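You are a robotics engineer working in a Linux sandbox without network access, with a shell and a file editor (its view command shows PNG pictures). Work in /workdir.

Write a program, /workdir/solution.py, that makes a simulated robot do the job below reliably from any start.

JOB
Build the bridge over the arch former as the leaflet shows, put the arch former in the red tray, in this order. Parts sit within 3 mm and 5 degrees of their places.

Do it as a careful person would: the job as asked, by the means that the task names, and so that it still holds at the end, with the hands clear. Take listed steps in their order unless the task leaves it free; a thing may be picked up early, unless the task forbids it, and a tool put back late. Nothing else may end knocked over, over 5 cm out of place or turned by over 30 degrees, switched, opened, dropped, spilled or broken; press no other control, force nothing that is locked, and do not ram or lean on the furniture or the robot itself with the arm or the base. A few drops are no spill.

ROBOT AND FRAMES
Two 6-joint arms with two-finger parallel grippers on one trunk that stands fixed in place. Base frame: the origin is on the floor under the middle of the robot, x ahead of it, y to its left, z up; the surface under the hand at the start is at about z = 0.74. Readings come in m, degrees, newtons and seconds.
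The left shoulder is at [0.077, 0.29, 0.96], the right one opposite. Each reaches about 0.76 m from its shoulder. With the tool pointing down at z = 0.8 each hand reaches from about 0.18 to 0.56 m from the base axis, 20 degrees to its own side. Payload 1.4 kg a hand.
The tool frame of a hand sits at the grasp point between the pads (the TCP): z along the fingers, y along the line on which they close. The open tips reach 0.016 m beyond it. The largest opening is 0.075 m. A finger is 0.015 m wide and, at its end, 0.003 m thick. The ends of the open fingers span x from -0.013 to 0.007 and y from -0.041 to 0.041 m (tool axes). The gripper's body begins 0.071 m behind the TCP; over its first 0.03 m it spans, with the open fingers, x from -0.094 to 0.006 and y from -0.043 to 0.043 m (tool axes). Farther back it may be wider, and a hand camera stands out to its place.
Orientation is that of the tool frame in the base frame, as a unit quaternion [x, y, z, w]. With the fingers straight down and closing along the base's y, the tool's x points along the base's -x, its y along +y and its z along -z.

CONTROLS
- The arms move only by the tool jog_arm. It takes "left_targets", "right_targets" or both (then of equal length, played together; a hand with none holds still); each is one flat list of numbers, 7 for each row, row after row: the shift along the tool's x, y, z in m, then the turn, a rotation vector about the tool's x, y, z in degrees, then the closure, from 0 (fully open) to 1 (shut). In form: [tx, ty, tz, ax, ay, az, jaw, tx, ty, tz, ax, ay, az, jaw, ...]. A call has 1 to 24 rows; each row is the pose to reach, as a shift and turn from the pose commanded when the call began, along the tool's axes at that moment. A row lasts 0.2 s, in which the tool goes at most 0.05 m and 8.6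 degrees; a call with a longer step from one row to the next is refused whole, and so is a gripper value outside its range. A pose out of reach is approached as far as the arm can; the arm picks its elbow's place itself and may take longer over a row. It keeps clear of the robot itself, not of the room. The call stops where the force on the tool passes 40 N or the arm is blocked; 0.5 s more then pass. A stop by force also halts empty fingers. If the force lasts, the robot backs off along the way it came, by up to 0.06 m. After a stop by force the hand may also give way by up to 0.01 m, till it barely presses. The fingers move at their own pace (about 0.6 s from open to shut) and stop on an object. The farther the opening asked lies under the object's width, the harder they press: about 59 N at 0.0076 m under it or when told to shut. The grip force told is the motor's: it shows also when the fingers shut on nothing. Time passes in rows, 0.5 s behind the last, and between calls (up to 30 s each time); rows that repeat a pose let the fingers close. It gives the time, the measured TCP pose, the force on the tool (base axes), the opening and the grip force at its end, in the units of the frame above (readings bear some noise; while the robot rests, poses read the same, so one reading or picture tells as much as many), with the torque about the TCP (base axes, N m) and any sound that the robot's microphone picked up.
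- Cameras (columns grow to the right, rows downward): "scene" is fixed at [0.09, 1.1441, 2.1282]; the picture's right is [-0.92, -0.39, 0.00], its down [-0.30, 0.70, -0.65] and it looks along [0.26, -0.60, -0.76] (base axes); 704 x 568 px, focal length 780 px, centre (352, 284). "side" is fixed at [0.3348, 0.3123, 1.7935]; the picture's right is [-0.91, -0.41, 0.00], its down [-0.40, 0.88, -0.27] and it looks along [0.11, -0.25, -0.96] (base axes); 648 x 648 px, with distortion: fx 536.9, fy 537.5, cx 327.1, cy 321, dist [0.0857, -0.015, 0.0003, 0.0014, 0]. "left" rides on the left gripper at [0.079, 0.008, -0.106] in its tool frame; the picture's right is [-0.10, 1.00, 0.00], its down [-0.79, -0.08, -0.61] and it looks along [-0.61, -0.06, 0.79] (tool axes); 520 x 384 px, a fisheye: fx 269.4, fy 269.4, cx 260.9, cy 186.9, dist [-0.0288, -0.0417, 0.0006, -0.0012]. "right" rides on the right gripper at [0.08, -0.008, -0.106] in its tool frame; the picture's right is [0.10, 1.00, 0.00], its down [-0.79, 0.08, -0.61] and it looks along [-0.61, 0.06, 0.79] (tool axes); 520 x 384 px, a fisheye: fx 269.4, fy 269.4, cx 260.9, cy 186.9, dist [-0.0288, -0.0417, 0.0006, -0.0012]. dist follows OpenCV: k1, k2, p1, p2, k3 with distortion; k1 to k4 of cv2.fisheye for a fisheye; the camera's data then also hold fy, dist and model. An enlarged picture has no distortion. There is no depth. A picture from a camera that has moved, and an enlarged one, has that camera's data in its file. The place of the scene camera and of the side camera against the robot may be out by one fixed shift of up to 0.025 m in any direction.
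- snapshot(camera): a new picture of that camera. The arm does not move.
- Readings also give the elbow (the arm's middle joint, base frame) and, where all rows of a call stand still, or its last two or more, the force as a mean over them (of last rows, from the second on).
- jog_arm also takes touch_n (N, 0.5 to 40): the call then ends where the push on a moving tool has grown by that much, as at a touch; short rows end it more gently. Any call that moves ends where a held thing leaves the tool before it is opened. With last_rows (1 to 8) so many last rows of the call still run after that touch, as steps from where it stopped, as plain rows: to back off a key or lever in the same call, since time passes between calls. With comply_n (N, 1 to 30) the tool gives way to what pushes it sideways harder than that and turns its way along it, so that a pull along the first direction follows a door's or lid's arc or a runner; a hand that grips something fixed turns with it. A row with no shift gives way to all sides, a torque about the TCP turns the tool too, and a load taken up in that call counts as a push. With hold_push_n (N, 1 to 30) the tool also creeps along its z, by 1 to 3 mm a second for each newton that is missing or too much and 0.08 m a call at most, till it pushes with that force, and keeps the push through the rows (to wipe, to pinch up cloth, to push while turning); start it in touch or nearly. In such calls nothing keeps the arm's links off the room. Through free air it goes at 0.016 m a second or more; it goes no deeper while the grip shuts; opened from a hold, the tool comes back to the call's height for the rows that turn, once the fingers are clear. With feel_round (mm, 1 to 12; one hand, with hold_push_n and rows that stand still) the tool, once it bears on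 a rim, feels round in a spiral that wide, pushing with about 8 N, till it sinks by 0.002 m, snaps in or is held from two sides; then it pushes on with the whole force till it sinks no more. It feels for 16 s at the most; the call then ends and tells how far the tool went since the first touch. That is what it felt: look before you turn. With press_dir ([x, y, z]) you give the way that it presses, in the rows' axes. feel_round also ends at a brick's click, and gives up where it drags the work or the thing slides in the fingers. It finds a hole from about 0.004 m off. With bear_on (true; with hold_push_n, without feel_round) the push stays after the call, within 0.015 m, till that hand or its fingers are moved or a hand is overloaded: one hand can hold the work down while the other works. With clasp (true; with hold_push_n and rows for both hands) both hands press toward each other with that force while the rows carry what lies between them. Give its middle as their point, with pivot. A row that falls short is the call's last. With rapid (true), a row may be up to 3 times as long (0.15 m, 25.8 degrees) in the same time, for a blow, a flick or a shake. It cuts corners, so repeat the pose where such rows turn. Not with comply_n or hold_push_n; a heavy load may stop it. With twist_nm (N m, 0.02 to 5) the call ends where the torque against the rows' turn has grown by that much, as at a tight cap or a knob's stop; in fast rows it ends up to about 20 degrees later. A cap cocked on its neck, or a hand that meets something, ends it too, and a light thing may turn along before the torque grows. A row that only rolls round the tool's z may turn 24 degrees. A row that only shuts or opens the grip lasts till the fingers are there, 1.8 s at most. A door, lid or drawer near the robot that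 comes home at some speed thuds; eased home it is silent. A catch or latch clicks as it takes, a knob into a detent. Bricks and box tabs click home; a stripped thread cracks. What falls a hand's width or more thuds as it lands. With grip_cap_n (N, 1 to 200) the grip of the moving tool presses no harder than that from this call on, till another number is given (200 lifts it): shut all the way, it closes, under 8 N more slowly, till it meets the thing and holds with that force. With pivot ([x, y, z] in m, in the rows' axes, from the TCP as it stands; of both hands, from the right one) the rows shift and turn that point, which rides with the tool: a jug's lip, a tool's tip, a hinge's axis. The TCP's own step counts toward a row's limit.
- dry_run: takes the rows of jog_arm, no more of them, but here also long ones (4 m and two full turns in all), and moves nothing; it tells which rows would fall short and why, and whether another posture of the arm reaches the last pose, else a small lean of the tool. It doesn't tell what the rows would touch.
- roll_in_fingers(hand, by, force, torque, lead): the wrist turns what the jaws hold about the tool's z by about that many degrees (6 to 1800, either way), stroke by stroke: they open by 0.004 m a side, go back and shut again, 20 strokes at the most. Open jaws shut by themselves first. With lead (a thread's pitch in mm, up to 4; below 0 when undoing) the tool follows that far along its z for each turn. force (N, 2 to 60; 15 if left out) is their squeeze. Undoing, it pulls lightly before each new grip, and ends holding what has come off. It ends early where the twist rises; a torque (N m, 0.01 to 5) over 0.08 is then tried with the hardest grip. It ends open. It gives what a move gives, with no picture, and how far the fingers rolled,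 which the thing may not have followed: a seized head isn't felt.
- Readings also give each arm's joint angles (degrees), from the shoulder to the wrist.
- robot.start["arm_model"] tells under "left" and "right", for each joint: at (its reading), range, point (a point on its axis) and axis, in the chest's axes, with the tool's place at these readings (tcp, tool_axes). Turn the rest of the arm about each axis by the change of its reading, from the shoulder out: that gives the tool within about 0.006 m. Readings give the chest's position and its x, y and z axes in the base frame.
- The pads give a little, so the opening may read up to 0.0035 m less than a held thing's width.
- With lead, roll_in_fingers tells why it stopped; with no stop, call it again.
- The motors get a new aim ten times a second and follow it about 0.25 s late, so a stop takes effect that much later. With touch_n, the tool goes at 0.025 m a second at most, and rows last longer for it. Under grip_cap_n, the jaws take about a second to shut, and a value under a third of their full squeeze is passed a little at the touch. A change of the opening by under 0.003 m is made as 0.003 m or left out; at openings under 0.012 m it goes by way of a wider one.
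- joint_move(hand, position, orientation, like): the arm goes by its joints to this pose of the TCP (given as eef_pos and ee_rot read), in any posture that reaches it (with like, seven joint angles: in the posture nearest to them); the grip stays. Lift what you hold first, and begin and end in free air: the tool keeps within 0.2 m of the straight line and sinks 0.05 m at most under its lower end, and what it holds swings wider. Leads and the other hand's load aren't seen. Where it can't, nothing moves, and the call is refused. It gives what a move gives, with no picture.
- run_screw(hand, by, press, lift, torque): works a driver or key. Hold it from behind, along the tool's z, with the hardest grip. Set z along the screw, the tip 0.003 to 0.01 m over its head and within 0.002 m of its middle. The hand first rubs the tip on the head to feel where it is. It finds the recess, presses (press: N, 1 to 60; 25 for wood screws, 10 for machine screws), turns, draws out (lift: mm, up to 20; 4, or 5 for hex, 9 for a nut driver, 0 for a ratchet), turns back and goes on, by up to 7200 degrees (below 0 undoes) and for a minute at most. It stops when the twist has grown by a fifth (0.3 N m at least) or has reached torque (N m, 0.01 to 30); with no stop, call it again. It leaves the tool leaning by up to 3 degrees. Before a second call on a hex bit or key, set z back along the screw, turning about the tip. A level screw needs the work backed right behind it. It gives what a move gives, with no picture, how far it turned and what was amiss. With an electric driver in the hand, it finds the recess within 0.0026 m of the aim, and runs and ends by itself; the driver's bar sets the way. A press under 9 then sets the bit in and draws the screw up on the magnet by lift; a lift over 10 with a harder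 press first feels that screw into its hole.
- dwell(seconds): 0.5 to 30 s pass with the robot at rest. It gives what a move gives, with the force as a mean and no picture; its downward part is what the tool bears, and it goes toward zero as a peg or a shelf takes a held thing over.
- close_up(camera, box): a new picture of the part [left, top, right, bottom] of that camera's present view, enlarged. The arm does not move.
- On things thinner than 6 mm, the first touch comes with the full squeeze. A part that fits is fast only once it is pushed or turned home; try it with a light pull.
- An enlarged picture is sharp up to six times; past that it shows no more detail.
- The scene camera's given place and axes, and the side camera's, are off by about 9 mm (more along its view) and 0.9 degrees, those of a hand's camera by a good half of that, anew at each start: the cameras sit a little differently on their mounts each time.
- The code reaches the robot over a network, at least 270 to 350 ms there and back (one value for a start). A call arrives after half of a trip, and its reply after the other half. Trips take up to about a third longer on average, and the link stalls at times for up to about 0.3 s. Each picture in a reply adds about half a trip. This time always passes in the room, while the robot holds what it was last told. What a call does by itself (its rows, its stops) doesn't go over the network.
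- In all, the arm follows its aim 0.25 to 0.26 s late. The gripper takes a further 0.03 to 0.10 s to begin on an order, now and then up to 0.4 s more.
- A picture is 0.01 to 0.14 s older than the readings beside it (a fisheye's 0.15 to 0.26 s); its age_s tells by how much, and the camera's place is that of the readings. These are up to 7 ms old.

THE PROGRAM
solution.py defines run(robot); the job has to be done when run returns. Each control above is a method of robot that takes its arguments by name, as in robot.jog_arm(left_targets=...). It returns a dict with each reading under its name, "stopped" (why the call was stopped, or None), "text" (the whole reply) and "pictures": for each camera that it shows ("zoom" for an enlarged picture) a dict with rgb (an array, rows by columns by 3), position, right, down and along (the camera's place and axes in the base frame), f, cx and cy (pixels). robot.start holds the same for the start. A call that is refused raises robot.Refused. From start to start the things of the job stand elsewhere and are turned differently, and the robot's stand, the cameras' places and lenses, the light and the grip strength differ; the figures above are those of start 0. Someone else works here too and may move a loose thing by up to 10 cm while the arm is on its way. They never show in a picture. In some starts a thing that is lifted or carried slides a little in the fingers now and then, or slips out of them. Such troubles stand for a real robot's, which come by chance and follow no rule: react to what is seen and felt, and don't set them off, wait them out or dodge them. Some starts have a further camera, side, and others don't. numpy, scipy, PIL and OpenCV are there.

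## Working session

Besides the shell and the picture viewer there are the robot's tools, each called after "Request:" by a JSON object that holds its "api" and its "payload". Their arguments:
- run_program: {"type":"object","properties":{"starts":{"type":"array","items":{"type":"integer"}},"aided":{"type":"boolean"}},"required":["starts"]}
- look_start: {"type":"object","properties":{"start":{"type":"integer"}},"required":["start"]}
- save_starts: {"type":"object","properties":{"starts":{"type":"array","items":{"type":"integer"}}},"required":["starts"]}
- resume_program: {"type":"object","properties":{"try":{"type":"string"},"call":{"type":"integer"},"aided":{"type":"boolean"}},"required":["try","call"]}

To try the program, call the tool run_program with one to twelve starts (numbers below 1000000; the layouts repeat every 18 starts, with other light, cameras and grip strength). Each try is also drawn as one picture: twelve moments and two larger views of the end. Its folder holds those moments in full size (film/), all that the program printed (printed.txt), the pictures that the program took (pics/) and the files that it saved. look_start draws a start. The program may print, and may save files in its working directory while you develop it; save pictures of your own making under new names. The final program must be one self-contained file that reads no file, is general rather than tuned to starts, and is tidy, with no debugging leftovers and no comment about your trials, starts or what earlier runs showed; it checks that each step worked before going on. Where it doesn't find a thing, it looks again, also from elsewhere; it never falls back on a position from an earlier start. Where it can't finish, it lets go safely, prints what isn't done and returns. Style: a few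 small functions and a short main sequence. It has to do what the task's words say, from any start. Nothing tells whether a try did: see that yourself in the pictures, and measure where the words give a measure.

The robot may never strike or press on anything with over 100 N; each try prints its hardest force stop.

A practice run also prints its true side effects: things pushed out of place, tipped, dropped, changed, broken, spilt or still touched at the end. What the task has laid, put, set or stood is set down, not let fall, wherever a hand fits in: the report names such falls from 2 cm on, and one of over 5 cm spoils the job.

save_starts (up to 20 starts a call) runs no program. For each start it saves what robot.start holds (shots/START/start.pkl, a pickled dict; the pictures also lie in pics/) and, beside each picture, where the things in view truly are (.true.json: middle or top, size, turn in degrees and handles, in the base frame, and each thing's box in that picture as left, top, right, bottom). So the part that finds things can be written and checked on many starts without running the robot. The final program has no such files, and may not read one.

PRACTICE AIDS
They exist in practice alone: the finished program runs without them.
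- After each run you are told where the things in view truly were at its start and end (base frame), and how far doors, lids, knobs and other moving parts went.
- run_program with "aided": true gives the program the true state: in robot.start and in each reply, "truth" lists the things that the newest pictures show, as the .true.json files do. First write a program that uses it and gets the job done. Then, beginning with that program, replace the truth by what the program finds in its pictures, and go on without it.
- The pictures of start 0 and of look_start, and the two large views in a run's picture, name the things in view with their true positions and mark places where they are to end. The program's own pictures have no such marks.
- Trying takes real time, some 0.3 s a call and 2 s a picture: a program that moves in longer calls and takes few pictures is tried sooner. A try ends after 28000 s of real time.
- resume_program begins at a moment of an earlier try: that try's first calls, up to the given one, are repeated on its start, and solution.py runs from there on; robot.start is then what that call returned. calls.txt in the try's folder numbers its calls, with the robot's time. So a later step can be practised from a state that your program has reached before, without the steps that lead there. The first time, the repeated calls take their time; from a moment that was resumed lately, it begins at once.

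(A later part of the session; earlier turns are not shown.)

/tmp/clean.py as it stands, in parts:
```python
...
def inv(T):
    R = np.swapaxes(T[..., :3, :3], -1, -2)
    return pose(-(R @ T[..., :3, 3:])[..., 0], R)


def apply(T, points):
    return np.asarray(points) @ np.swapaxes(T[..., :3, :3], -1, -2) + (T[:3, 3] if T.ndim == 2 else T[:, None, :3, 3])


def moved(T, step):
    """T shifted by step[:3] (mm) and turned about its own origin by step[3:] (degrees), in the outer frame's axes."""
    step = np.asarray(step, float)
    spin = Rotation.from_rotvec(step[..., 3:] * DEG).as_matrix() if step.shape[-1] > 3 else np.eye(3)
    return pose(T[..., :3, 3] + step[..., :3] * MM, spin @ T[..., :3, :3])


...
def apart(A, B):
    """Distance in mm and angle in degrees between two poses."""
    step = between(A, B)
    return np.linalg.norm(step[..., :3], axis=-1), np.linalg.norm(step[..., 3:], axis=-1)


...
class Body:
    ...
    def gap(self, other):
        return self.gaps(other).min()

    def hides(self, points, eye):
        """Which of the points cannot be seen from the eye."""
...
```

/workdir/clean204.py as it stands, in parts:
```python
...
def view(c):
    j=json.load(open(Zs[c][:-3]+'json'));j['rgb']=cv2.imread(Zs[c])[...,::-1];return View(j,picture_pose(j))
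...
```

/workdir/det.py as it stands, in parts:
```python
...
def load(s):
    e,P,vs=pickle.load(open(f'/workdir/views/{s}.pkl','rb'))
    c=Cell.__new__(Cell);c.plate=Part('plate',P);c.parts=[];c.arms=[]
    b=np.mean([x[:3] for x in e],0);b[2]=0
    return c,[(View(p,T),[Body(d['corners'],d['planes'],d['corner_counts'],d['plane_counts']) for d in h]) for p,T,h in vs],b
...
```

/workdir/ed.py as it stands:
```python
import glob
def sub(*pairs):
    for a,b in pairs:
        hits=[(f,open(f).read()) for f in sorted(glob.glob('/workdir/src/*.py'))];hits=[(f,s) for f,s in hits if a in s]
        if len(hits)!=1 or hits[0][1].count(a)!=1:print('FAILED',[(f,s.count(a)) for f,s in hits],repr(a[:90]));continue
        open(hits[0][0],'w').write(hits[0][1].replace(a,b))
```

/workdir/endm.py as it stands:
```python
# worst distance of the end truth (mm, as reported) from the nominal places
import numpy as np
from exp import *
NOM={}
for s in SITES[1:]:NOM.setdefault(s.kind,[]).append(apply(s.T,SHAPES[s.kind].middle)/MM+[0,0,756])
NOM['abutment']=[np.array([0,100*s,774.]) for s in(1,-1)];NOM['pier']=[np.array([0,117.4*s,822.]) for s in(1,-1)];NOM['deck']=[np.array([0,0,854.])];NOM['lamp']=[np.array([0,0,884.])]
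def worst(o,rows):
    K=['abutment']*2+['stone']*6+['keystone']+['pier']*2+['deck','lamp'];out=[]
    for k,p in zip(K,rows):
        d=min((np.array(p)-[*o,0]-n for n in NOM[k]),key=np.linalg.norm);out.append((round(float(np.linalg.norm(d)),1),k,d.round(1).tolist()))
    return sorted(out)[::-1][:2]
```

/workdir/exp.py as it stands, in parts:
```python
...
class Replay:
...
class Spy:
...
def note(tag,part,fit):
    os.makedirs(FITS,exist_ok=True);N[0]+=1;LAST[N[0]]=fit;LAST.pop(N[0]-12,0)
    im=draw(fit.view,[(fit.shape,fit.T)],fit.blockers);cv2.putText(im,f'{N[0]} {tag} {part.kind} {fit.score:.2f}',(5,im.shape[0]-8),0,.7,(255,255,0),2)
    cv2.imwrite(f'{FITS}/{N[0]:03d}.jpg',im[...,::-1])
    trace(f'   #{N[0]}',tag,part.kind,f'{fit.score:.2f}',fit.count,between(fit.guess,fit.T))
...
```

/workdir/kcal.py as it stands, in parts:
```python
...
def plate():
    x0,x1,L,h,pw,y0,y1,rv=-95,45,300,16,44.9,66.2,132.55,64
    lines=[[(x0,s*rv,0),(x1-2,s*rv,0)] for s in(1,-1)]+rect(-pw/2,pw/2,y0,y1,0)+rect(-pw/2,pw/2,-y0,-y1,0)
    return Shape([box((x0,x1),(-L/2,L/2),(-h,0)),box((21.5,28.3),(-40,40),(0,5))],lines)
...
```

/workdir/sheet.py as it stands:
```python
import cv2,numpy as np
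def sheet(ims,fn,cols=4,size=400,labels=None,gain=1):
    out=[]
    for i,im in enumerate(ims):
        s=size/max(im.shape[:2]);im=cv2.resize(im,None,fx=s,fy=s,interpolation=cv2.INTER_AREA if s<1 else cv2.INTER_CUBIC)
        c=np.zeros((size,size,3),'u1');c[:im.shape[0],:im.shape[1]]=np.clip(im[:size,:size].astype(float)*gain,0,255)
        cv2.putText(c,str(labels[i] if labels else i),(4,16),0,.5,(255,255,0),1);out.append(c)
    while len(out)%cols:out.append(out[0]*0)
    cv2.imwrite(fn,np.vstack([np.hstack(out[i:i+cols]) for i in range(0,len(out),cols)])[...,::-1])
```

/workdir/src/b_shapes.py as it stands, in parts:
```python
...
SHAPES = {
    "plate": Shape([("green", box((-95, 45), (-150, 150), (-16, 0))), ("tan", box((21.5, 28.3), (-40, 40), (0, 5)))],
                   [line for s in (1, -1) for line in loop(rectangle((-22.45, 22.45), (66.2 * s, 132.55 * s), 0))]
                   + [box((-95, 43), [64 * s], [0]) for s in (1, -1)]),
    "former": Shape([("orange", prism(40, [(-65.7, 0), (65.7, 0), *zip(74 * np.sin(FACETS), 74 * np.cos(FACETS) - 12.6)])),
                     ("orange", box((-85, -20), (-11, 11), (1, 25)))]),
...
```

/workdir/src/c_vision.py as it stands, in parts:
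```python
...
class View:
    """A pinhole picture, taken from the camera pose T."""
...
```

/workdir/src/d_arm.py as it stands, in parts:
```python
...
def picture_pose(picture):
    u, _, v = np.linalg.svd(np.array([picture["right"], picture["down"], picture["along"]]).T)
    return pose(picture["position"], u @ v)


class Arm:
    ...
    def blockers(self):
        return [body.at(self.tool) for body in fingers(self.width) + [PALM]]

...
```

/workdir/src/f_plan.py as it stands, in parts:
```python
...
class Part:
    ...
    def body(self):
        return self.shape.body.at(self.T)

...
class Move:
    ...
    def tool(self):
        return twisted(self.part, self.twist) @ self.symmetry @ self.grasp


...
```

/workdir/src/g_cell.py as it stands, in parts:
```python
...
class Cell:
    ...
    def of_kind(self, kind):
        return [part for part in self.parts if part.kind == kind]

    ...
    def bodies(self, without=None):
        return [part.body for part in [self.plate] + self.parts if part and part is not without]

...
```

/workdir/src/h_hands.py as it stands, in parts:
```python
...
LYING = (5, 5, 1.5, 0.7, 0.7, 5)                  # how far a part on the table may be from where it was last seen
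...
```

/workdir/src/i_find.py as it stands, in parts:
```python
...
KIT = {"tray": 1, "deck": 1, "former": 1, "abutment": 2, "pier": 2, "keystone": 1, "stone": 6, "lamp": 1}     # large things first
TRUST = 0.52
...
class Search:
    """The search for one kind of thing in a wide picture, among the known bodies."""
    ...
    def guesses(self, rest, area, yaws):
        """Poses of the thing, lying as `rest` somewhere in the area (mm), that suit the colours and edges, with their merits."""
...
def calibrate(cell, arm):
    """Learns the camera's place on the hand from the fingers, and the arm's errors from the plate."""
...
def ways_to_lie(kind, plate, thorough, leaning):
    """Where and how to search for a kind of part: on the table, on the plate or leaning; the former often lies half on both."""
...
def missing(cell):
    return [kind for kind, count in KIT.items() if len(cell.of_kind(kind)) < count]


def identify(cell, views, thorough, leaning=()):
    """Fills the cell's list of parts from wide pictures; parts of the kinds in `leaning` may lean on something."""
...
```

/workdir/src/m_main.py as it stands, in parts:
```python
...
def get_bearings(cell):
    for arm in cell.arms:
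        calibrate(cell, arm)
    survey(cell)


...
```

```bash
cd /workdir && export OMP_NUM_THREADS=1 OPENBLAS_NUM_THREADS=1; sed -n 1,76p src/i_find.py; grep -n -A22 '^class View' src/c_vision.py; grep -n -A22 'def look(' src/d_arm.py; cat > /tmp/t.py <<'EOF'
import exp,glob,resource,os,json
from exp import *
exp.note=lambda tag,part,fit:print('  ',tag,part.kind,round(fit.score,2),fit.count,(part.middle*1000).round()) if tag.startswith('found') and part.kind!='plate' else None
exp.trace=lambda *a:print(*a) if a[0] in('MISSING','errors') else None
r=Replay('045_start412');fs=sorted(glob.glob('/workdir/runs/044_start412/pics/*zoom.png'),key=lambda f:int(os.path.basename(f).split('_')[0]))
f2=sorted(glob.glob('/workdir/runs/045_start412/pics/*zoom.png'),key=lambda f:int(os.path.basename(f).split('_')[0]))
print(len(fs),len(f2),[round(float(np.linalg.norm(np.array(json.load(open(a[:-3]+'json'))['position'])-json.load(open(b[:-3]+'json'))['position']))*1000,1) for a,b in zip(fs,f2)])
print(open(fs[20][:-3]+'json').read())
ims=[cv2.resize(cv2.imread(f),(400,300)) for f in fs[18:26]+f2[18:26]]
cv2.imwrite('/tmp/s.png',np.vstack([np.hstack(ims[i:i+4]) for i in range(0,16,4)]))
EOF
PYTHONPATH=.:$PYTHONPATH timeout 100 python3 /tmp/t.py
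```

```text
# ---------------------------------------------------------------- finding things

KIT = {"tray": 1, "deck": 1, "former": 1, "abutment": 2, "pier": 2, "keystone": 1, "stone": 6, "lamp": 1}     # large things first
TRUST = 0.52
# Two rounds of spots to look at: x and y from the plate in mm, then the hand's lean and yaw.
STATIONS = ([(-200, 130, 0, 0), (-20, 130, 15, 0), (-20, 390, 15, 0), (-200, 390, 0, 0)],
            [(-170, 20, 0, -40), (60, 60, 30, 30), (60, 300, 20, -30), (-60, 520, 5, 30), (-200, 500, 0, -50), (-170, 260, 0, 50)])


def colour_maps(view):
    """Where each of the kit's colours shows, judged against the grey of the table."""
    image = np.log(cv2.GaussianBlur(view.image, (0, 0), 1) + 2)
    pale = image[(np.ptp(image, axis=2) < 0.25) & (image[..., 1] >= np.percentile(image[..., 1], 60))]
    red, green, blue = np.moveaxis(image - (np.median(pale, 0) if len(pale) else 0), -1, 0)
    warm, cool, dark = red - green, blue - green, ndimage.grey_closing(green, 101) - green
    return {"tan": (warm - cool > 0.09) & (warm > -0.02) & (warm < 0.22), "orange": (warm > 0.2) & (cool < -0.4),
            "red": (warm > 0.45) & (cool > -0.4), "grey": (warm - cool < 0.07) & (abs(warm) < 0.12) & (dark > 0.2),
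            "slate": (abs(warm) < 0.2) & (abs(cool) < 0.25) & (dark > 0.7), "bottle": (warm < -0.05) & (green < -0.35),
            "green": warm < -0.08}


def silhouette(view, solids, margin=0):
    mask = np.zeros(view.image.shape[:2], np.uint8)
    for solid in solids:
        pixels, depth = view.project(solid)
        if depth.min() > 0.01:
            cv2.fillConvexPoly(mask, cv2.convexHull(pixels.round().astype(np.int32)), 1)
    return cv2.dilate(mask, np.ones((2 * margin + 1,) * 2, np.uint8)) > 0


class Search:
    """The search for one kind of thing in a wide picture, among the known bodies."""

    UNSEEN = 0.3                 # what a point counts that is covered or outside the picture

    def __init__(self, view, kind, known):
        self.view, self.shape, self.known = view, SHAPES[kind], known
        self.colour = self.shape.solids[0][0]
        self.inside = np.vstack([corners.mean(0) + share * (corners[::len(corners) // 8] - corners.mean(0))
                                 for own, corners in self.shape.solids[:2] if own == self.colour for share in (0.8, 0.45)])
        self.covered = silhouette(view, [solid for body in known for solid in body.solids()
                                         if solid[:, 2].max() > PLATE_Z + 2 * MM or kind == "lamp"], 3)
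        self.coloured = np.where(self.covered, self.UNSEEN, colour_maps(view)[self.colour])
        edges = cv2.Canny(cv2.GaussianBlur(view.image, (0, 0), 1.2).astype(np.uint8), 12, 30)
        self.to_edge = cv2.distanceTransform(255 - edges, cv2.DIST_L2, 3)

    def sample(self, picture, points, beyond):
        u, v = np.moveaxis(self.view.project(points)[0].round().astype(int), -1, 0)
        within = (u >= 0) & (v >= 0) & (u < self.view.size[0]) & (v < self.view.size[1])
        return np.where(within, picture[v * within, u * within], beyond)

    def rim(self, rest):
        """Points along the edges that show from above."""
        shape = self.shape
        upper = (np.maximum(shape.left @ rest[2, :3], shape.right @ rest[2, :3]) > 0.7) & ~shape.smooth
        marks = np.r_[0, np.cumsum(np.linalg.norm(shape.end - shape.start, axis=1)[upper] ** 0.5)]
        ends = np.stack([shape.start[upper], shape.end[upper]], 1).reshape(-1, 3)
        return np.column_stack([np.interp(np.linspace(0, marks[-1], 32), np.repeat(marks, 2)[1:-1], end) for end in ends.T])

    def guesses(self, rest, area, yaws):
        """Poses of the thing, lying as `rest` somewhere in the area (mm), that suit the colours and edges, with their merits."""
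        radius = np.ptp(self.shape.body.corners, axis=0).max() / 2 / MM
        step = np.clip(radius / 9, 3, 7)
        places = shift(*np.meshgrid(np.arange(*area[0], step), np.arange(*area[1], step)))[..., :3, 3].reshape(-1, 3)
        middles = places + apply(rest, self.shape.middle)
        scale = MM * self.view.f / self.view.project(middles)[1]
        likely = (self.sample(self.coloured, middles, 0) == 1) & (self.sample(self.to_edge, middles, 0) < radius * scale)
        places, blur, rim = places[likely, None], step * scale[likely, None], self.rim(rest)
        for T in turn(Z, np.arange(*yaws, step / radius / DEG)) @ rest:
            colour = self.sample(self.coloured, places + apply(T, self.inside), self.UNSEEN).mean(1)
            good = colour > 0.55
            off_edge = self.sample(self.to_edge, places[good] + apply(T, rim), 99)
            merits = colour[good] + np.exp(-(off_edge / blur[good]) ** 2).mean(1)
            yield pose(places[good, 0][merits > 1.1]) @ T, merits[merits > 1.1]
5:class View:
6-    """A pinhole picture, taken from the camera pose T."""
7-
8-    def __init__(self, picture, T):
9-        self.image = picture["rgb"].astype(np.float32)
10-        self.f, self.centre, self.T = picture["f"], np.array([picture["cx"], picture["cy"]]), T
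11-        self.size = np.array(self.image.shape[1::-1])
12-
13-    def project(self, points):
14-        """Pixels and depths."""
15-        c = apply(inv(self.T), points)
16-        depth = np.maximum(c[..., 2:], MM)
17-        return c[..., :2] / depth * self.f + self.centre, depth[..., 0]
18-
19-
20-def edge_points(shape, T, view, blockers, spacing=5):
21-    """Points along the visible edges of a shape: their pixels, the pixels' normals, and how a step of T moves them."""
22-    eye = view.T[:3, 3]
23-    sight = apply(inv(T), eye) - shape.start
24-    left, right = (sight * shape.left).sum(1) >= 0, (sight * shape.right).sum(1) >= 0
25-    edges = np.flatnonzero(np.where(shape.smooth, left ^ right, left | right))
26-    span = shape.end - shape.start
27-    reach = np.maximum(np.linalg.norm(sight - span / 2, axis=1), 0.08)
185:    def look(self, points, border=12):
186-        """An enlarged picture of the points."""
187-        lens = self.lens
188-        K = np.array([[lens["f"], 0, lens["cx"]], [0, lens["fy"], lens["cy"]], [0, 0, 1]])
189-        seen = apply(inv(self.tool @ self.mount), points)
190-        seen[:, 2] = np.maximum(seen[:, 2], MM)
191-        pixels = cv2.fisheye.projectPoints(seen[None], np.zeros(3), np.zeros(3), K, np.array(lens["dist"]))[0][0]
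192-        frame = np.array([lens["cx"], lens["cy"]]) + np.array([[-180], [180]])
193-        low, high = np.clip([pixels.min(0) - border, pixels.max(0) + border], *frame)
194-        half = max((high - low).max() / 2, 45)
195-        middle = np.clip((low + high) / 2, frame[0] + half, frame[1] - half)
196-        part = np.r_[middle - half, middle + half].round().astype(int).tolist()
197-        for _ in range(4):       # a picture lags behind its readings, so it only counts once the arm is at rest
198-            picture = self.robot.close_up(camera=self.name, box=part)["pictures"]["zoom"]
199-            before, self.read = self.read, picture_pose(picture) @ inv(self.given_mount)
200-            if max(apart(before, self.read) * np.array([1, 3])) < 0.8:
201-                break
202-            trace("restless", between(before, self.read))
203-        return View(picture, self.tool @ self.mount)
204-
205-    def play(self, poses, openings, touching=False, **options):
206-        """Sends poses (as read) and openings (mm) as rows.
207-
42 27 [0.0, 0.0, 0.6, 1.3, 0.6, 1.7, 1.7, 1.2, 1.6, 0.6, 0.6, 0.7, 1.4, 20.9, 3.6, 1.6, 2.3, 0.7, 3.2, 1.3, 0.8, 0.9, 1.1, 2.5, 1.6, 0.7, 2.1]
{"position": [0.3474, 0.226, 1.0111], "right": [0.0387, 0.9993, -0.0], "down": [0.635, -0.0246, 0.7722], "along": [0.7716, -0.0299, -0.6354], "f": 224.0, "cx": 259.5, "cy": 259.5, "age_s": 0.207}
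```

View /tmp/s.png

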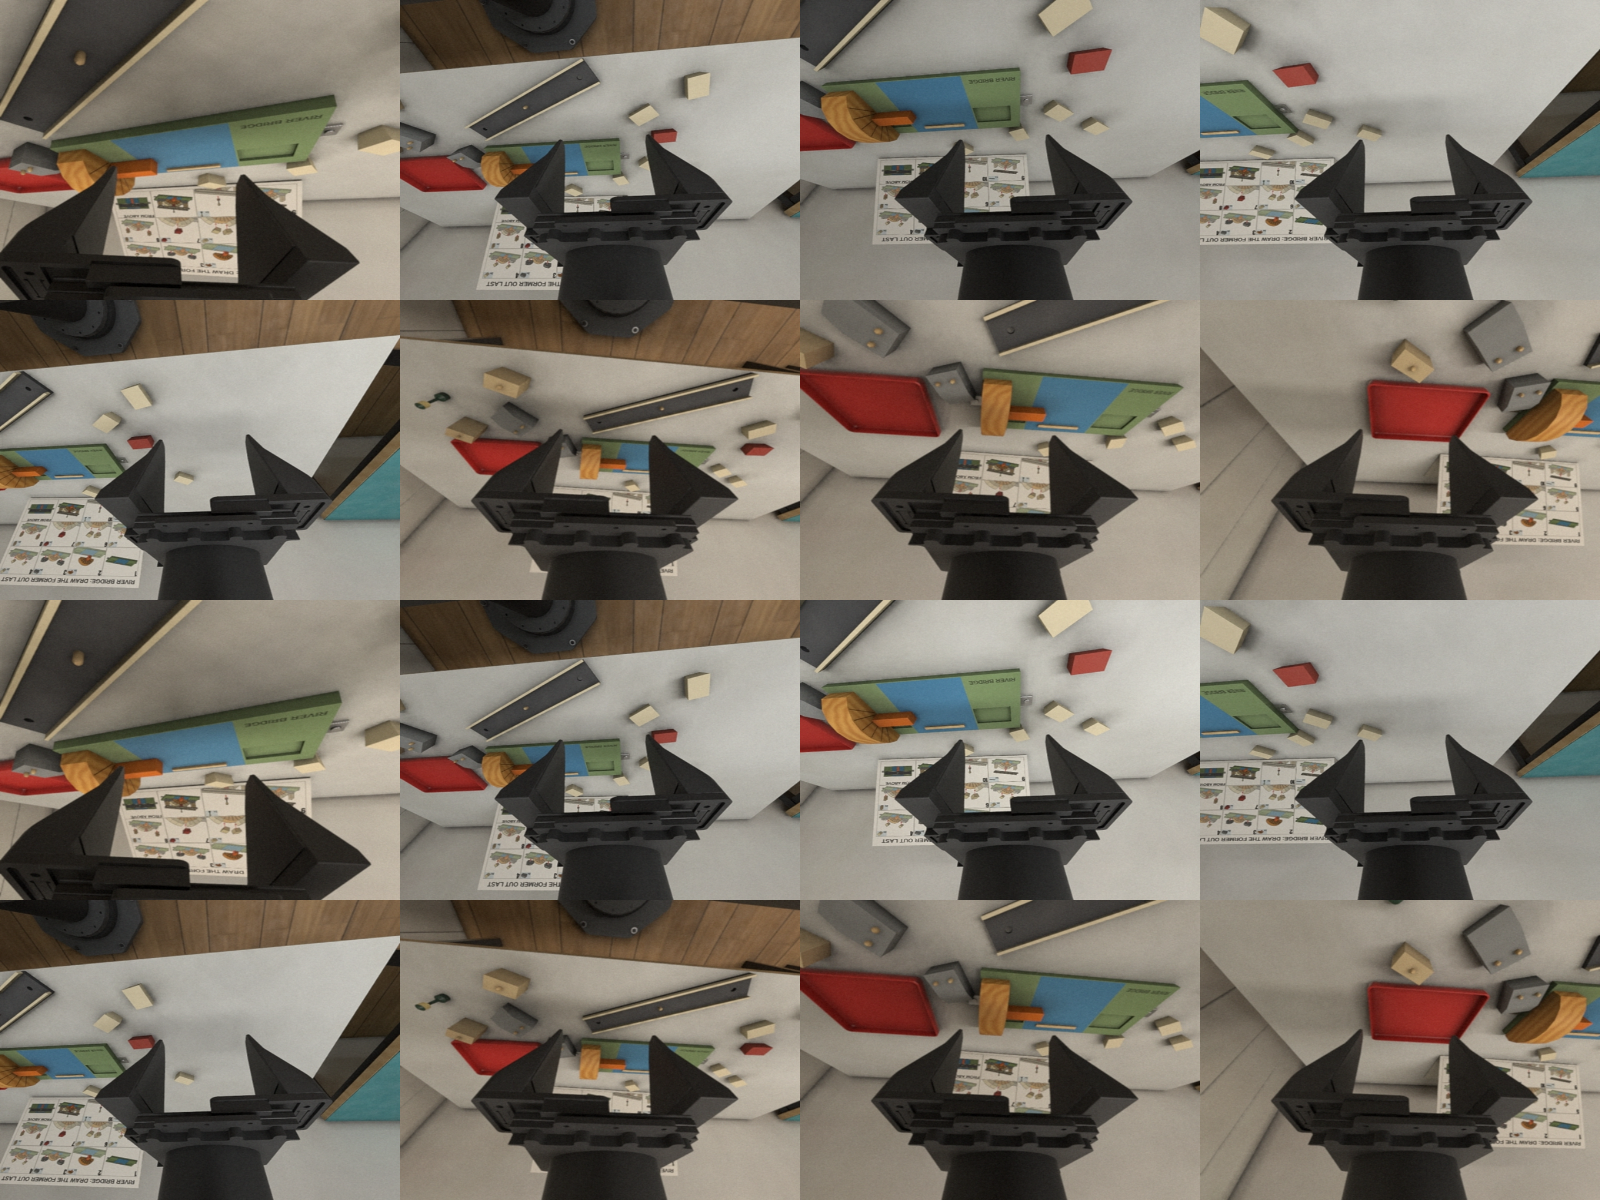

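```bash
cd /workdir && export OMP_NUM_THREADS=1 OPENBLAS_NUM_THREADS=1; cat > /tmp/prep.py <<'EOF'
import exp,glob,resource,os,json
from exp import *
exp.note=lambda *a:None;exp.trace=lambda *a:None
def load(run='044_start412'):
    r=Replay('045_start412');exp.spy=Spy(r);cell=Cell(exp.spy)
    for a in cell.arms:calibrate(cell,a)
    fs=sorted(glob.glob(f'/workdir/runs/{run}/pics/*zoom.png'),key=lambda f:int(os.path.basename(f).split('_')[0]));views=[]
    for i,f in enumerate(fs[19:39]):
        p=json.load(open(f[:-3]+'json'));p['rgb']=cv2.imread(f)[...,::-1];p={k:np.array(v) if isinstance(v,list) else v for k,v in p.items()}
        arm=cell.arms[int(4<=i<8 or i>=14)];arm.read=picture_pose(p)@inv(arm.given_mount)
        views.append((View(p,arm.tool@arm.mount),arm.blockers()))
    return cell,views
EOF
cat > /tmp/t.py <<'EOF'
from prep import *
import sys
cell,views=load()
of=exp.finds
def finds(s,*a):
    o=of(s,*a)
    if s and s[0].shape in(SHAPES['abutment'],SHAPES['former']):print('    ',[(round(t,2),round(f.score,2),(apply(f.T,f.shape.middle)*1000).round().astype(int).tolist(),round(f.T[2,2],2)) for t,f in o[:6]])
    return o
exp.finds=finds
for n,th in eval(sys.argv[1]):
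    exp.identify(cell,views[:n],th);print(n,th,missing(cell),'rss',resource.getrusage(resource.RUSAGE_SELF).ru_maxrss//1024,round(time.process_time()),[(p.kind[:4],(p.middle*1000).round().tolist()) for p in cell.parts if p.kind in('abutment','former','tray')],flush=True)
EOF
export PYTHONPATH=.:/tmp:$PYTHONPATH; (timeout 80 python3 /tmp/t.py '[(8,False),(8,True)]' > /tmp/o1 2>&1 &) ; timeout 80 python3 /tmp/t.py '[(20,False)]' > /tmp/o2 2>&1; sleep 8; cat /tmp/o1 /tmp/o2 | sed 's/np.float64//g' | cut -c1-420
```

```text
     [((0.88), 0.93, [499, -17, 786], (1.0)), ((0.8), 0.82, [498, -9, 785], (1.0)), ((0.73), 0.68, [497, -12, 785], (0.98)), ((0.7), 0.66, [503, -12, 785], (0.98)), ((0.7), 0.66, [507, -16, 783], (0.97)), ((0.69), 0.6, [492, -17, 786], (0.98))]
     [((0.69), 0.58, [364, -168, 759], (1.0)), ((0.68), 0.56, [366, -166, 760], (1.0)), ((0.68), 0.54, [366, -162, 760], (1.0)), ((0.67), 0.64, [451, -81, 760], (1.0)), ((0.57), 0.41, [358, -170, 760], (1.0)), ((0.54), 0.38, [365, -172, 760], (1.0))]
8 False [] rss 270 25 [('tray', [528.0, -227.0, 742.0]), ('form', [499.0, -17.0, 786.0]), ('abut', [364.0, -168.0, 759.0]), ('abut', [451.0, -81.0, 760.0])]
     [((0.88), 0.93, [499, -17, 786], (1.0)), ((0.8), 0.82, [498, -9, 785], (1.0)), ((0.73), 0.68, [497, -12, 785], (0.98)), ((0.7), 0.66, [503, -12, 785], (0.98)), ((0.7), 0.66, [507, -16, 783], (0.97)), ((0.69), 0.6, [492, -17, 786], (0.98))]
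     [((0.69), 0.58, [364, -168, 759], (1.0)), ((0.64), 0.51, [365, -158, 762], (0.0)), ((0.6), 0.58, [260, 201, 762], (-0.0)), ((0.59), 0.55, [259, 202, 762], (-0.0)), ((0.58), 0.52, [256, 200, 762], (-0.0)), ((0.57), 0.5, [351, -187, 773], (-0.0))]
8 True ['abutment'] rss 484 68 [('tray', [528.0, -227.0, 742.0]), ('form', [499.0, -17.0, 786.0]), ('abut', [364.0, -168.0, 759.0])]
     [((0.89), 0.93, [499, -17, 786], (1.0)), ((0.88), 0.9, [499, -17, 786], (1.0)), ((0.87), 0.9, [498, -14, 786], (1.0)), ((0.8), 0.82, [498, -9, 785], (1.0)), ((0.74), 0.64, [500, -17, 786], (1.0)), ((0.74), 0.68, [497, -12, 785], (0.98))]
     [((0.69), 0.61, [365, -163, 760], (1.0)), ((0.69), 0.63, [359, -170, 760], (1.0)), ((0.67), 0.58, [364, -168, 759], (1.0)), ((0.65), 0.56, [366, -166, 760], (1.0)), ((0.65), 0.54, [366, -162, 760], (1.0)), ((0.65), 0.64, [451, -81, 760], (1.0))]
20 False [] rss 311 62 [('tray', [526.0, -228.0, 741.0]), ('form', [499.0, -17.0, 786.0]), ('abut', [365.0, -163.0, 760.0]), ('abut', [451.0, -81.0, 760.0])]
```

```bash
cd /workdir && export OMP_NUM_THREADS=1 OPENBLAS_NUM_THREADS=1; cp -r src old/src_044; cat > /tmp/e.py <<'EOF'
from ed import sub
sub(('''        poses, merits = map(np.concatenate, zip(*(guess for way in ways for guess in self.guesses(*way))))
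''','''        poses, merits = np.zeros((0, 4, 4)), np.zeros(0)
        for way in ways:
            poses, merits = map(np.concatenate, zip((poses, merits), *self.guesses(*way)))
            kept = np.argsort(-merits, kind="stable")[:self.MOST]
            poses, merits = poses[kept], merits[kept]
'''),
('''    UNSEEN = 0.3                 # what a point counts that is covered or outside the picture
''','''    UNSEEN = 0.3                 # what a point counts that is covered or outside the picture
    MOST = 40000                 # guesses that are kept, to spare memory
'''),
('''def identify(cell, views, thorough, leaning=()):
''','''def add_finds(cell, views, kind, ways, spread):
    """Adds the parts of a kind that the pictures show beside the known ones; tells whether there were any."""
    count, known = KIT[kind], len(cell.of_kind(kind))
    searches = [Search(view, kind, hand + cell.bodies()) for view, hand in views]
    for trust, fit in finds(searches, ways, spread, 2 * (count - known) + 3):
        part, eye = Part(kind, fit.T), fit.view.T[:3, 3]
        seen_already = any(other.body.hides((2 * part.middle - eye)[None], eye)[0] for other in cell.of_kind(kind))
        overlaps = any(part.body.gap(other.body) < -5 for other in cell.parts)
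        if trust > TRUST and len(cell.of_kind(kind)) < count and not seen_already and not overlaps:
            note(f"found {trust:.2f}", part, fit)
            cell.parts.append(part)
    return len(cell.of_kind(kind)) > known


def identify(cell, views, thorough, leaning=()):
'''),
('''    for kind, count in KIT.items():
        ways = ways_to_lie(kind, cell.plate.T, thorough, kind in leaning)
        spread = (5, 5) if kind in ("former", *leaning) else LYING
        wanted = count - len(cell.of_kind(kind))
        searches = [Search(view, kind, hand + cell.bodies()) for view, hand in views if wanted]
        for trust, fit in finds(searches, ways, spread, 2 * wanted + 3):
            part, eye = Part(kind, fit.T), fit.view.T[:3, 3]
            seen_already = any(other.body.hides((2 * part.middle - eye)[None], eye)[0] for other in cell.of_kind(kind))
            overlaps = any(part.body.gap(other.body) < -5 for other in cell.parts)
            if trust > TRUST and len(cell.of_kind(kind)) < count and not seen_already and not overlaps:
                note(f"found {trust:.2f}", part, fit)
                cell.parts.append(part)
''','''    for kind in KIT:
        ways = ways_to_lie(kind, cell.plate.T, thorough, kind in leaning)
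        spread = (5, 5) if kind in ("former", *leaning) else LYING
        while kind in missing(cell):         # a part that shows well can crowd a fainter one out, until it is known
            if not add_finds(cell, views, kind, ways, spread):
                break
'''))
EOF
export PYTHONPATH=.:/tmp:$PYTHONPATH; python3 /tmp/e.py
cat > /tmp/r.py <<'EOF'
import exp,sys,resource
from exp import *
exp.note=lambda *a:None;exp.trace=lambda *a:None
for run in sys.argv[1:]:
    r=Replay(run);exp.spy=Spy(r);cell=Cell(exp.spy);get_bearings(cell)
    old=pickle.load(open(r.d+'/snaps/'+min(os.listdir(r.d+'/snaps'),key=lambda f:int(f[:-4])),'rb'))[2]
    print(run,len(cell.parts),len(old),'max diff mm',max(apart(p.T,o[1])[0] for p,o in zip(cell.parts,old)),'rss',resource.getrusage(resource.RUSAGE_SELF).ru_maxrss//1024,flush=True)
EOF
(timeout 75 python3 /tmp/r.py 043_start313 043_start297 043_start329 > /tmp/o1 2>&1 &) ; timeout 75 python3 /tmp/t.py '[(8,False),(8,True)]' > /tmp/o2 2>&1; cat /tmp/o1; grep -v '^   ' /tmp/o2 | cut -c1-300
```

```text
8 False [] rss 218 29 [('tray', [528.0, -227.0, 742.0]), ('form', [499.0, -17.0, 786.0]), ('abut', [364.0, -168.0, 759.0]), ('abut', [451.0, -81.0, 760.0])]
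```

```bash
cd /workdir && export OMP_NUM_THREADS=1 OPENBLAS_NUM_THREADS=1 PYTHONPATH=.:/tmp:$PYTHONPATH; cat /tmp/o1; ps aux --sort=-%cpu | head -4 | cut -c1-150; sed -i 's/^exp.note=.*/exp.note=lambda *a:None;exp.trace=lambda *a:print(a[0],round(time.process_time()),a[1:] if a[0]=="MISSING" else "",flush=True) if a[0] in("errors","MISSING") else None/' /tmp/r.py; (timeout 62 python3 /tmp/r.py 043_start297 043_start298 > /tmp/o1 2>&1 &) ; timeout 64 python3 /tmp/t.py '[(8,True)]' > /tmp/o2 2>&1; cat /tmp/o1; grep -v '^   ' /tmp/o2 | cut -c1-300
```

```text
USER       PID %CPU %MEM    VSZ   RSS TTY      STAT START   TIME COMMAND
root         1  0.4  0.3  67484 15328 ?        S<Ll Dec26   6:31 /process_api --firecracker-init --addr 0.0.0.0:2024 --max-ws-buffer-size 32768 --bloc
root     16475  0.3  0.0      0     0 ?        I    02:16   0:31 [kdamond.0]
errors 4 
errors 8 
043_start297 15 15 max diff mm 0.0 rss 184
errors 31 
errors 35 
8 True ['abutment'] rss 220 55 [('tray', [528.0, -227.0, 742.0]), ('form', [499.0, -17.0, 786.0]), ('abut', [364.0, -168.0, 759.0])]
```

```bash
cd /workdir && export OMP_NUM_THREADS=1 OPENBLAS_NUM_THREADS=1 PYTHONPATH=.:/tmp:$PYTHONPATH; grep -E 'MISSING|SURVEY' runs/043_start313/log.txt | cut -c1-80; grep -m1 MOVE runs/043_start313/log.txt | cut -c90-; cat > /tmp/u.py <<'EOF'
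from prep import *
import sys
cell,views=load();views=views[:8];rng=np.random.default_rng(int(sys.argv[1]));T0=[v.T for v,_ in views]
b=np.mean([a.errors[:3] for a in cell.arms],0)
def add(kind,spread=LYING):return add_finds(cell,views,kind,ways_to_lie(kind,cell.plate.T,False,False),spread)
cell.parts=[];add('tray');add('deck');add('former',(5,5));base=list(cell.parts)
of=exp.finds;seen=[]
def finds(*a):
    o=of(*a);seen.append([(round(float(t),2),round(float(min(Part('abutment',f.T).body.gap(q.body) for q in base)),1)) for t,f in o if np.linalg.norm(apply(f.T,f.shape.middle)[:2]*1000-[451,-81])<15][:2]);return o
exp.finds=finds
while time.process_time()<48:
    for (v,_),T in zip(views,T0):v.T=moved(T,rng.normal(size=6)*[1.5,1.5,1.5,.2,.2,.2])
    cell.parts=list(base);seen.clear();add('abutment');n=len(cell.of_kind('abutment'))
    if n<2:add('abutment')
    print(n,len(cell.of_kind('abutment')),seen,flush=True)
EOF
(timeout 58 python3 /tmp/u.py 1 > /tmp/o1 2>&1 &) ; timeout 58 python3 /tmp/u.py 2 > /tmp/o2 2>&1; sleep 1; cat /tmp/o1 /tmp/o2 | cut -c1-160
```

```text
[63] MISSING ['stone']
[89] SURVEY plate [632.  51.] trim [14. -3. -4.] [3. 5. 2.] tray 5/0 deck 1/1 fo
[116] MISSING ['stone']
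last=False tilt 0 lean d42 real 491 cpu 120 sim 234
2 2 [[(0.62, 12.9), (0.52, 7.8)]]
1 1 [[(0.47, 21.7), (0.47, 23.2)], [(0.47, 21.7), (0.47, 23.2)]]
2 2 [[(0.55, 7.5), (0.5, 6.6)]]
2 2 [[(0.5, 6.6), (0.46, 18.1)]]
2 2 [[(0.47, 9.9), (0.41, 16.3)]]
1 1 [[(0.45, 22.7)], [(0.48, 22.4), (0.45, 22.7)]]
2 2 [[(0.64, 12.5), (0.5, 6.0)]]
2 2 [[(0.64, 15.6), (0.49, 22.8)]]
2 2 [[(0.54, 19.1), (0.47, 18.4)]]
2 2 [[(0.6, 11.0), (0.49, 23.6)]]
1 1 [[(0.5, 7.9), (0.48, 23.6)], [(0.5, 7.9), (0.48, 23.6)]]
2 2 [[(0.6, 11.6), (0.45, 18.1)]]
2 2 [[(0.65, 16.7), (0.5, 10.4)]]
2 2 [[(0.54, 7.7), (0.5, 6.6)]]
2 2 [[(0.47, 22.6), (0.45, 15.4)]]
2 2 [[(0.67, 13.0), (0.49, 7.4)]]
2 2 [[(0.62, 17.6), (0.5, 8.2)]]
```

```bash
cd /workdir && export OMP_NUM_THREADS=1 OPENBLAS_NUM_THREADS=1 && cp old/src_044/i_find.py src/i_find.py && cat > /tmp/e.py <<'EOF'
from ed import sub
sub(('''        poses, merits = map(np.concatenate, zip(*(guess for way in ways for guess in self.guesses(*way))))
''','''        poses, merits = np.zeros((0, 4, 4)), np.zeros(0)
        for way in ways:
            poses, merits = map(np.concatenate, zip((poses, merits), *self.guesses(*way)))
            kept = np.argsort(-merits, kind="stable")[:self.MOST]
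            poses, merits = poses[kept], merits[kept]
'''),
('''    UNSEEN = 0.3                 # what a point counts that is covered or outside the picture
''','''    UNSEEN = 0.3                 # what a point counts that is covered or outside the picture
    MOST = 40000                 # guesses that are kept, to spare memory
'''))
EOF
PYTHONPATH=.:$PYTHONPATH python3 /tmp/e.py && python3 build.py solution.py 2>&1 | tail -1 && python3 -c "import solution" && diff old/solution_044.py solution.py; cp solution.py old/solution_046.py
```

```text
1890 lines; longest 131
1088a1089
>     MOST = 40000                 # guesses that are kept, to spare memory
1132c1133,1137
<         poses, merits = map(np.concatenate, zip(*(guess for way in ways for guess in self.guesses(*way))))
---
>         poses, merits = np.zeros((0, 4, 4)), np.zeros(0)
>         for way in ways:
>             poses, merits = map(np.concatenate, zip((poses, merits), *self.guesses(*way)))
>             kept = np.argsort(-merits, kind="stable")[:self.MOST]
>             poses, merits = poses[kept], merits[kept]
```

Request:
{"api": "run_program", "payload": {"starts": [430,431,432,433,434]}}

```text
start 430: the program ran to its end; ended at 1401 s after 609 calls; force stops 0; side effects: none; picture: runs/046_start430/film.png
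truly, at the start (base frame, m): abutment block middle [0.465, -0.092, 0.764], turned -161.0 degrees; abutment block middle [0.381, -0.176, 0.764], turned 47.0 degrees; arch stone middle [0.658, 0.11, 0.753], turned 126.0 degrees; arch stone middle [0.599, 0.249, 0.753], turned -69.0 degrees; arch stone middle [0.362, 0.294, 0.753], turned 36.0 degrees; arch stone middle [0.532, 0.319, 0.753], turned 140.0 degrees; arch stone middle [0.306, 0.373, 0.753], turned 103.0 degrees; arch stone middle [0.591, 0.405, 0.753], turned -39.0 degrees; keystone middle [0.427, 0.339, 0.753], turned -176.0 degrees; bridge pier middle [0.415, -0.27, 0.772], turned -32.0 degrees; bridge pier middle [0.29, -0.161, 0.772], turned -22.0 degrees; road deck middle [0.325, 0.086, 0.749], turned -64.0 degrees; model lamp post middle [0.342, -0.295, 0.77], turned 145.0 degrees; arch former middle [0.513, 0.006, 0.786], turned -180.0 degrees; red tray top [0.54, -0.235, 0.744], turned -90.0 degrees; red tray middle [0.54, -0.235, 0.752], turned -90.0 degrees
truly, at the end (base frame, m): abutment block middle [0.53, 0.2, 0.774], turned 90.0 degrees; abutment block middle [0.53, 0.0, 0.774], turned -90.0 degrees; arch stone middle [0.53, 0.03, 0.795], turned -90.0 degrees; arch stone middle [0.53, 0.127, 0.826], turned 90.0 degrees; arch stone middle [0.53, 0.151, 0.814], turned -90.0 degrees; arch stone middle [0.53, 0.049, 0.813], turned 90.0 degrees; arch stone middle [0.53, 0.171, 0.795], turned -90.0 degrees; arch stone middle [0.53, 0.074, 0.825], turned -91.0 degrees; keystone middle [0.53, 0.1, 0.83], turned 90.0 degrees; bridge pier middle [0.53, -0.018, 0.822], turned -90.0 degrees; bridge pier middle [0.53, 0.217, 0.822], turned 90.0 degrees; road deck middle [0.529, 0.099, 0.854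], turned 90.0 degrees; model lamp post middle [0.529, 0.099, 0.884], turned 121.0 degrees; arch former middle [0.527, -0.226, 0.774], turned -120.0 degrees; red tray top [0.54, -0.235, 0.744], turned -90.0 degrees; red tray middle [0.54, -0.235, 0.752], turned -90.0 degrees
Setback: the stone is not where it was seen.
The bridge stands and the former lies in the tray.

start 431: the program ran to its end; ended at 1430 s after 657 calls; force stops 0; side effects: none; picture: runs/046_start431/film.png
truly, at the start (base frame, m): abutment block middle [0.394, -0.312, 0.764], turned -119.0 degrees; abutment block middle [0.318, -0.45, 0.764], turned -124.0 degrees; arch stone middle [0.602, 0.211, 0.753], turned 169.0 degrees; arch stone middle [0.493, 0.439, 0.753], turned 6.0 degrees; arch stone middle [0.38, 0.155, 0.753], turned 118.0 degrees; arch stone middle [0.314, 0.237, 0.753], turned -97.0 degrees; arch stone middle [0.371, 0.011, 0.753], turned -178.0 degrees; arch stone middle [0.445, 0.348, 0.753], turned -101.0 degrees; keystone middle [0.596, 0.304, 0.753], turned 114.0 degrees; bridge pier middle [0.393, -0.381, 0.772], turned -92.0 degrees; bridge pier middle [0.339, -0.184, 0.772], turned 157.0 degrees; road deck middle [0.309, 0.013, 0.749], turned -89.0 degrees; model lamp post middle [0.577, -0.178, 0.77], turned 51.0 degrees; arch former middle [0.502, 0.063, 0.786], turned -116.0 degrees; red tray top [0.54, -0.335, 0.744], turned -90.0 degrees; red tray middle [0.54, -0.335, 0.752], turned -90.0 degrees
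truly, at the end (base frame, m): abutment block middle [0.53, -0.1, 0.774], turned -90.0 degrees; abutment block middle [0.53, 0.1, 0.774], turned 90.0 degrees; arch stone middle [0.528, 0.027, 0.825], turned 90.0 degrees; arch stone middle [0.529, -0.026, 0.825], turned -90.0 degrees; arch stone middle [0.53, -0.051, 0.813], turned -90.0 degrees; arch stone middle [0.53, 0.071, 0.795], turned 90.0 degrees; arch stone middle [0.53, -0.071, 0.795], turned 90.0 degrees; arch stone middle [0.529, 0.051, 0.813], turned -90.0 degrees; keystone middle [0.53, 0.0, 0.83], turned 90.0 degrees; bridge pier middle [0.53, -0.117, 0.822], turned -90.0 degrees; bridge pier middle [0.53, 0.118, 0.822], turned -90.0 degrees; road deck middle [0.531, 0.0, 0.854], turned 90.0 degrees; model lamp post middle [0.531, -0.001, 0.884], turned -14.0 degrees; arch former middle [0.527, -0.344, 0.774], turned -60.0 degrees; red tray top [0.54, -0.335, 0.744], turned -90.0 degrees; red tray middle [0.54, -0.335, 0.752], turned -90.0 degrees
The bridge stands and the former lies in the tray.

start 432: the program ran to its end; ended at 1490 s after 669 calls; force stops 0; side effects: none; picture: runs/046_start432/film.png
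truly, at the start (base frame, m): abutment block middle [0.388, -0.18, 0.764], turned 25.0 degrees; abutment block middle [0.43, -0.383, 0.764], turned -35.0 degrees; arch stone middle [0.386, 0.244, 0.753], turned -57.0 degrees; arch stone middle [0.429, 0.312, 0.753], turned -131.0 degrees; arch stone middle [0.332, 0.369, 0.753], turned -120.0 degrees; arch stone middle [0.371, 0.506, 0.753], turned -178.0 degrees; arch stone middle [0.618, 0.242, 0.753], turned 16.0 degrees; arch stone middle [0.525, 0.444, 0.753], turned 131.0 degrees; keystone middle [0.531, 0.32, 0.753], turned -64.0 degrees; bridge pier middle [0.597, -0.127, 0.772], turned 142.0 degrees; bridge pier middle [0.437, -0.256, 0.772], turned -99.0 degrees; road deck middle [0.377, 0.026, 0.749], turned 96.0 degrees; model lamp post middle [0.518, -0.144, 0.77], turned -129.0 degrees; arch former middle [0.525, 0.012, 0.786], turned 170.0 degrees; red tray top [0.59, -0.285, 0.744], turned -90.0 degrees; red tray middle [0.59, -0.285, 0.752], turned -90.0 degrees
truly, at the end (base frame, m): abutment block middle [0.58, 0.15, 0.774], turned 90.0 degrees; abutment block middle [0.58, -0.05, 0.774], turned -90.0 degrees; arch stone middle [0.581, 0.0, 0.813], turned 90.0 degrees; arch stone middle [0.579, 0.102, 0.813], turned -90.0 degrees; arch stone middle [0.578, 0.024, 0.825], turned -90.0 degrees; arch stone middle [0.579, 0.122, 0.795], turned -90.0 degrees; arch stone middle [0.578, 0.077, 0.825], turned -90.0 degrees; arch stone middle [0.58, -0.02, 0.794], turned 90.0 degrees; keystone middle [0.578, 0.051, 0.83], turned -90.0 degrees; bridge pier middle [0.58, 0.168, 0.822], turned 91.0 degrees; bridge pier middle [0.579, -0.067, 0.822], turned -89.0 degrees; road deck middle [0.579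, 0.05, 0.854], turned 90.0 degrees; model lamp post middle [0.579, 0.049, 0.884], turned -175.0 degrees; arch former middle [0.576, -0.278, 0.774], turned -120.0 degrees; red tray top [0.59, -0.285, 0.744], turned -90.0 degrees
The bridge stands and the former lies in the tray.

start 433: the program ran to its end; ended at 1311 s after 569 calls; force stops 0; side effects: none; picture: runs/046_start433/film.png
truly, at the start (base frame, m): abutment block middle [0.347, -0.221, 0.764], turned -14.0 degrees; abutment block middle [0.307, -0.306, 0.764], turned 24.0 degrees; arch stone middle [0.387, -0.024, 0.753], turned -62.0 degrees; arch stone middle [0.388, 0.077, 0.753], turned 10.0 degrees; arch stone middle [0.334, 0.392, 0.753], turned -173.0 degrees; arch stone middle [0.379, 0.325, 0.753], turned 21.0 degrees; arch stone middle [0.608, 0.218, 0.753], turned 175.0 degrees; arch stone middle [0.341, 0.238, 0.753], turned -147.0 degrees; keystone middle [0.536, 0.415, 0.753], turned 86.0 degrees; bridge pier middle [0.396, -0.142, 0.772], turned 23.0 degrees; bridge pier middle [0.46, -0.125, 0.772], turned 9.0 degrees; road deck middle [0.316, 0.033, 0.749], turned -91.0 degrees; model lamp post middle [0.417, -0.263, 0.77], turned 70.0 degrees; arch former middle [0.533, 0.114, 0.786], turned -10.0 degrees; red tray top [0.54, -0.285, 0.744], turned -90.0 degrees; red tray middle [0.54, -0.285, 0.752], turned -90.0 degrees
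truly, at the end (base frame, m): abutment block middle [0.53, 0.15, 0.774], turned 90.0 degrees; abutment block middle [0.53, -0.05, 0.774], turned -90.0 degrees; arch stone middle [0.53, -0.02, 0.795], turned 90.0 degrees; arch stone middle [0.53, -0.001, 0.813], turned 90.0 degrees; arch stone middle [0.528, 0.024, 0.825], turned -90.0 degrees; arch stone middle [0.53, 0.102, 0.814], turned -90.0 degrees; arch stone middle [0.529, 0.121, 0.795], turned -90.0 degrees; arch stone middle [0.528, 0.077, 0.825], turned 90.0 degrees; keystone middle [0.529, 0.05, 0.829], turned -90.0 degrees; bridge pier middle [0.53, 0.168, 0.822], turned 89.0 degrees; bridge pier middle [0.53, -0.067, 0.822], turned -90.0 degrees; road deck middle [0.53, 0.05, 0.854], turned 90.0 degrees; model lamp post middle [0.531, 0.049, 0.884], turned -20.0 degrees; arch former middle [0.528, -0.277, 0.774], turned -120.0 degrees; red tray top [0.54, -0.285, 0.744], turned -90.0 degrees; red tray middle [0.54, -0.285, 0.752], turned -90.0 degrees
Setback: the stone is not where it was seen.
The bridge stands and the former lies in the tray.

start 434: the program ran to its end; ended at 1435 s after 648 calls; force stops 0; side effects: none; picture: runs/046_start434/film.png
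truly, at the start (base frame, m): abutment block middle [0.3, -0.305, 0.764], turned 152.0 degrees; abutment block middle [0.355, -0.404, 0.764], turned 169.0 degrees; arch stone middle [0.279, 0.135, 0.753], turned 176.0 degrees; arch stone middle [0.629, -0.141, 0.753], turned 4.0 degrees; arch stone middle [0.319, 0.048, 0.753], turned -82.0 degrees; arch stone middle [0.329, 0.216, 0.753], turned 72.0 degrees; arch stone middle [0.608, 0.065, 0.753], turned 80.0 degrees; arch stone middle [0.41, 0.072, 0.753], turned 2.0 degrees; keystone middle [0.485, 0.08, 0.753], turned 4.0 degrees; bridge pier middle [0.276, -0.523, 0.772], turned 144.0 degrees; bridge pier middle [0.373, -0.556, 0.772], turned 94.0 degrees; road deck middle [0.376, -0.218, 0.749], turned -76.0 degrees; model lamp post middle [0.302, -0.637, 0.77], turned -170.0 degrees; arch former middle [0.428, -0.116, 0.786], turned -113.0 degrees; red tray top [0.54, -0.535, 0.744], turned -90.0 degrees; red tray middle [0.54, -0.535, 0.752], turned -90.0 degrees
truly, at the end (base frame, m): abutment block middle [0.53, -0.1, 0.774], turned 90.0 degrees; abutment block middle [0.53, -0.3, 0.774], turned -90.0 degrees; arch stone middle [0.53, -0.129, 0.795], turned 90.0 degrees; arch stone middle [0.529, -0.149, 0.814], turned 90.0 degrees; arch stone middle [0.53, -0.25, 0.813], turned 90.0 degrees; arch stone middle [0.529, -0.226, 0.825], turned 90.0 degrees; arch stone middle [0.53, -0.173, 0.826], turned -90.0 degrees; arch stone middle [0.531, -0.27, 0.794], turned -90.0 degrees; keystone middle [0.529, -0.2, 0.83], turned 90.0 degrees; bridge pier middle [0.529, -0.083, 0.822], turned 90.0 degrees; bridge pier middle [0.529, -0.318, 0.822], turned 90.0 degrees; road deck middle [0.529, -0.2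, 0.854], turned -90.0 degrees; model lamp post middle [0.53, -0.2, 0.884], turned 119.0 degrees; arch former middle [0.526, -0.544, 0.774], turned -60.0 degrees; red tray top [0.54, -0.535, 0.744], turned -90.0 degrees; red tray middle [0.54, -0.535, 0.752], turned -90.0 degrees
Setback: the stone is not where it was seen.
The bridge stands and the former lies in the tray.
```

```bash
cd /workdir && export OMP_NUM_THREADS=1 && cat > /tmp/m.py <<'EOF'
from endm import *
R={430:((530,100),"530,200,774 530,0,774 530,30,795 530,127,826 530,151,814 530,49,813 530,171,795 530,74,825 530,100,830 530,-18,822 530,217,822 529,99,854 529,99,884"),
431:((530,0),"530,-100,774 530,100,774 528,27,825 529,-26,825 530,-51,813 530,71,795 530,-71,795 529,51,813 530,0,830 530,-117,822 530,118,822 531,0,854 531,-1,884"),
432:((580,50),"580,150,774 580,-50,774 581,0,813 579,102,813 578,24,825 579,122,795 578,77,825 580,-20,794 578,51,830 580,168,822 579,-67,822 579,50,854 579,49,884"),
433:((530,50),"530,150,774 530,-50,774 530,-20,795 530,-1,813 528,24,825 530,102,814 529,121,795 528,77,825 529,50,829 530,168,822 530,-67,822 530,50,854 531,49,884"),
434:((530,-200),"530,-100,774 530,-300,774 530,-129,795 529,-149,814 530,-250,813 529,-226,825 530,-173,826 531,-270,794 529,-200,830 529,-83,822 529,-318,822 529,-200,854 530,-200,884")}
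for k,(o,s) in R.items():print(k,worst(o,[tuple(map(float,p.split(','))) for p in s.split()]))
EOF
PYTHONPATH=. python3 /tmp/m.py; cmp solution.py runs/046_start434/solution.py && echo same; grep -c -E 'open\(|import exp|truth' solution.py
```

```text
same
0
Traceback (most recent call last):
  File "/tmp/m.py", line 1, in <module>
    from endm import *
  File "/workdir/endm.py", line 3, in <module>
    from exp import *
  File "/workdir/exp.py", line 2, in <module>
    for _f in sorted(_g.glob('/workdir/src/[a-z]_*.py')): exec(compile(open(_f).read(),_f,'exec'))
                                                          ~~~~^^^^^^^^^^^^^^^^^^^^^^^^^^^^^^^^^^^^
  File "/workdir/src/a_geom.py", line 6, in <module>
    import cv2
ModuleNotFoundError: No module named 'cv2'
```

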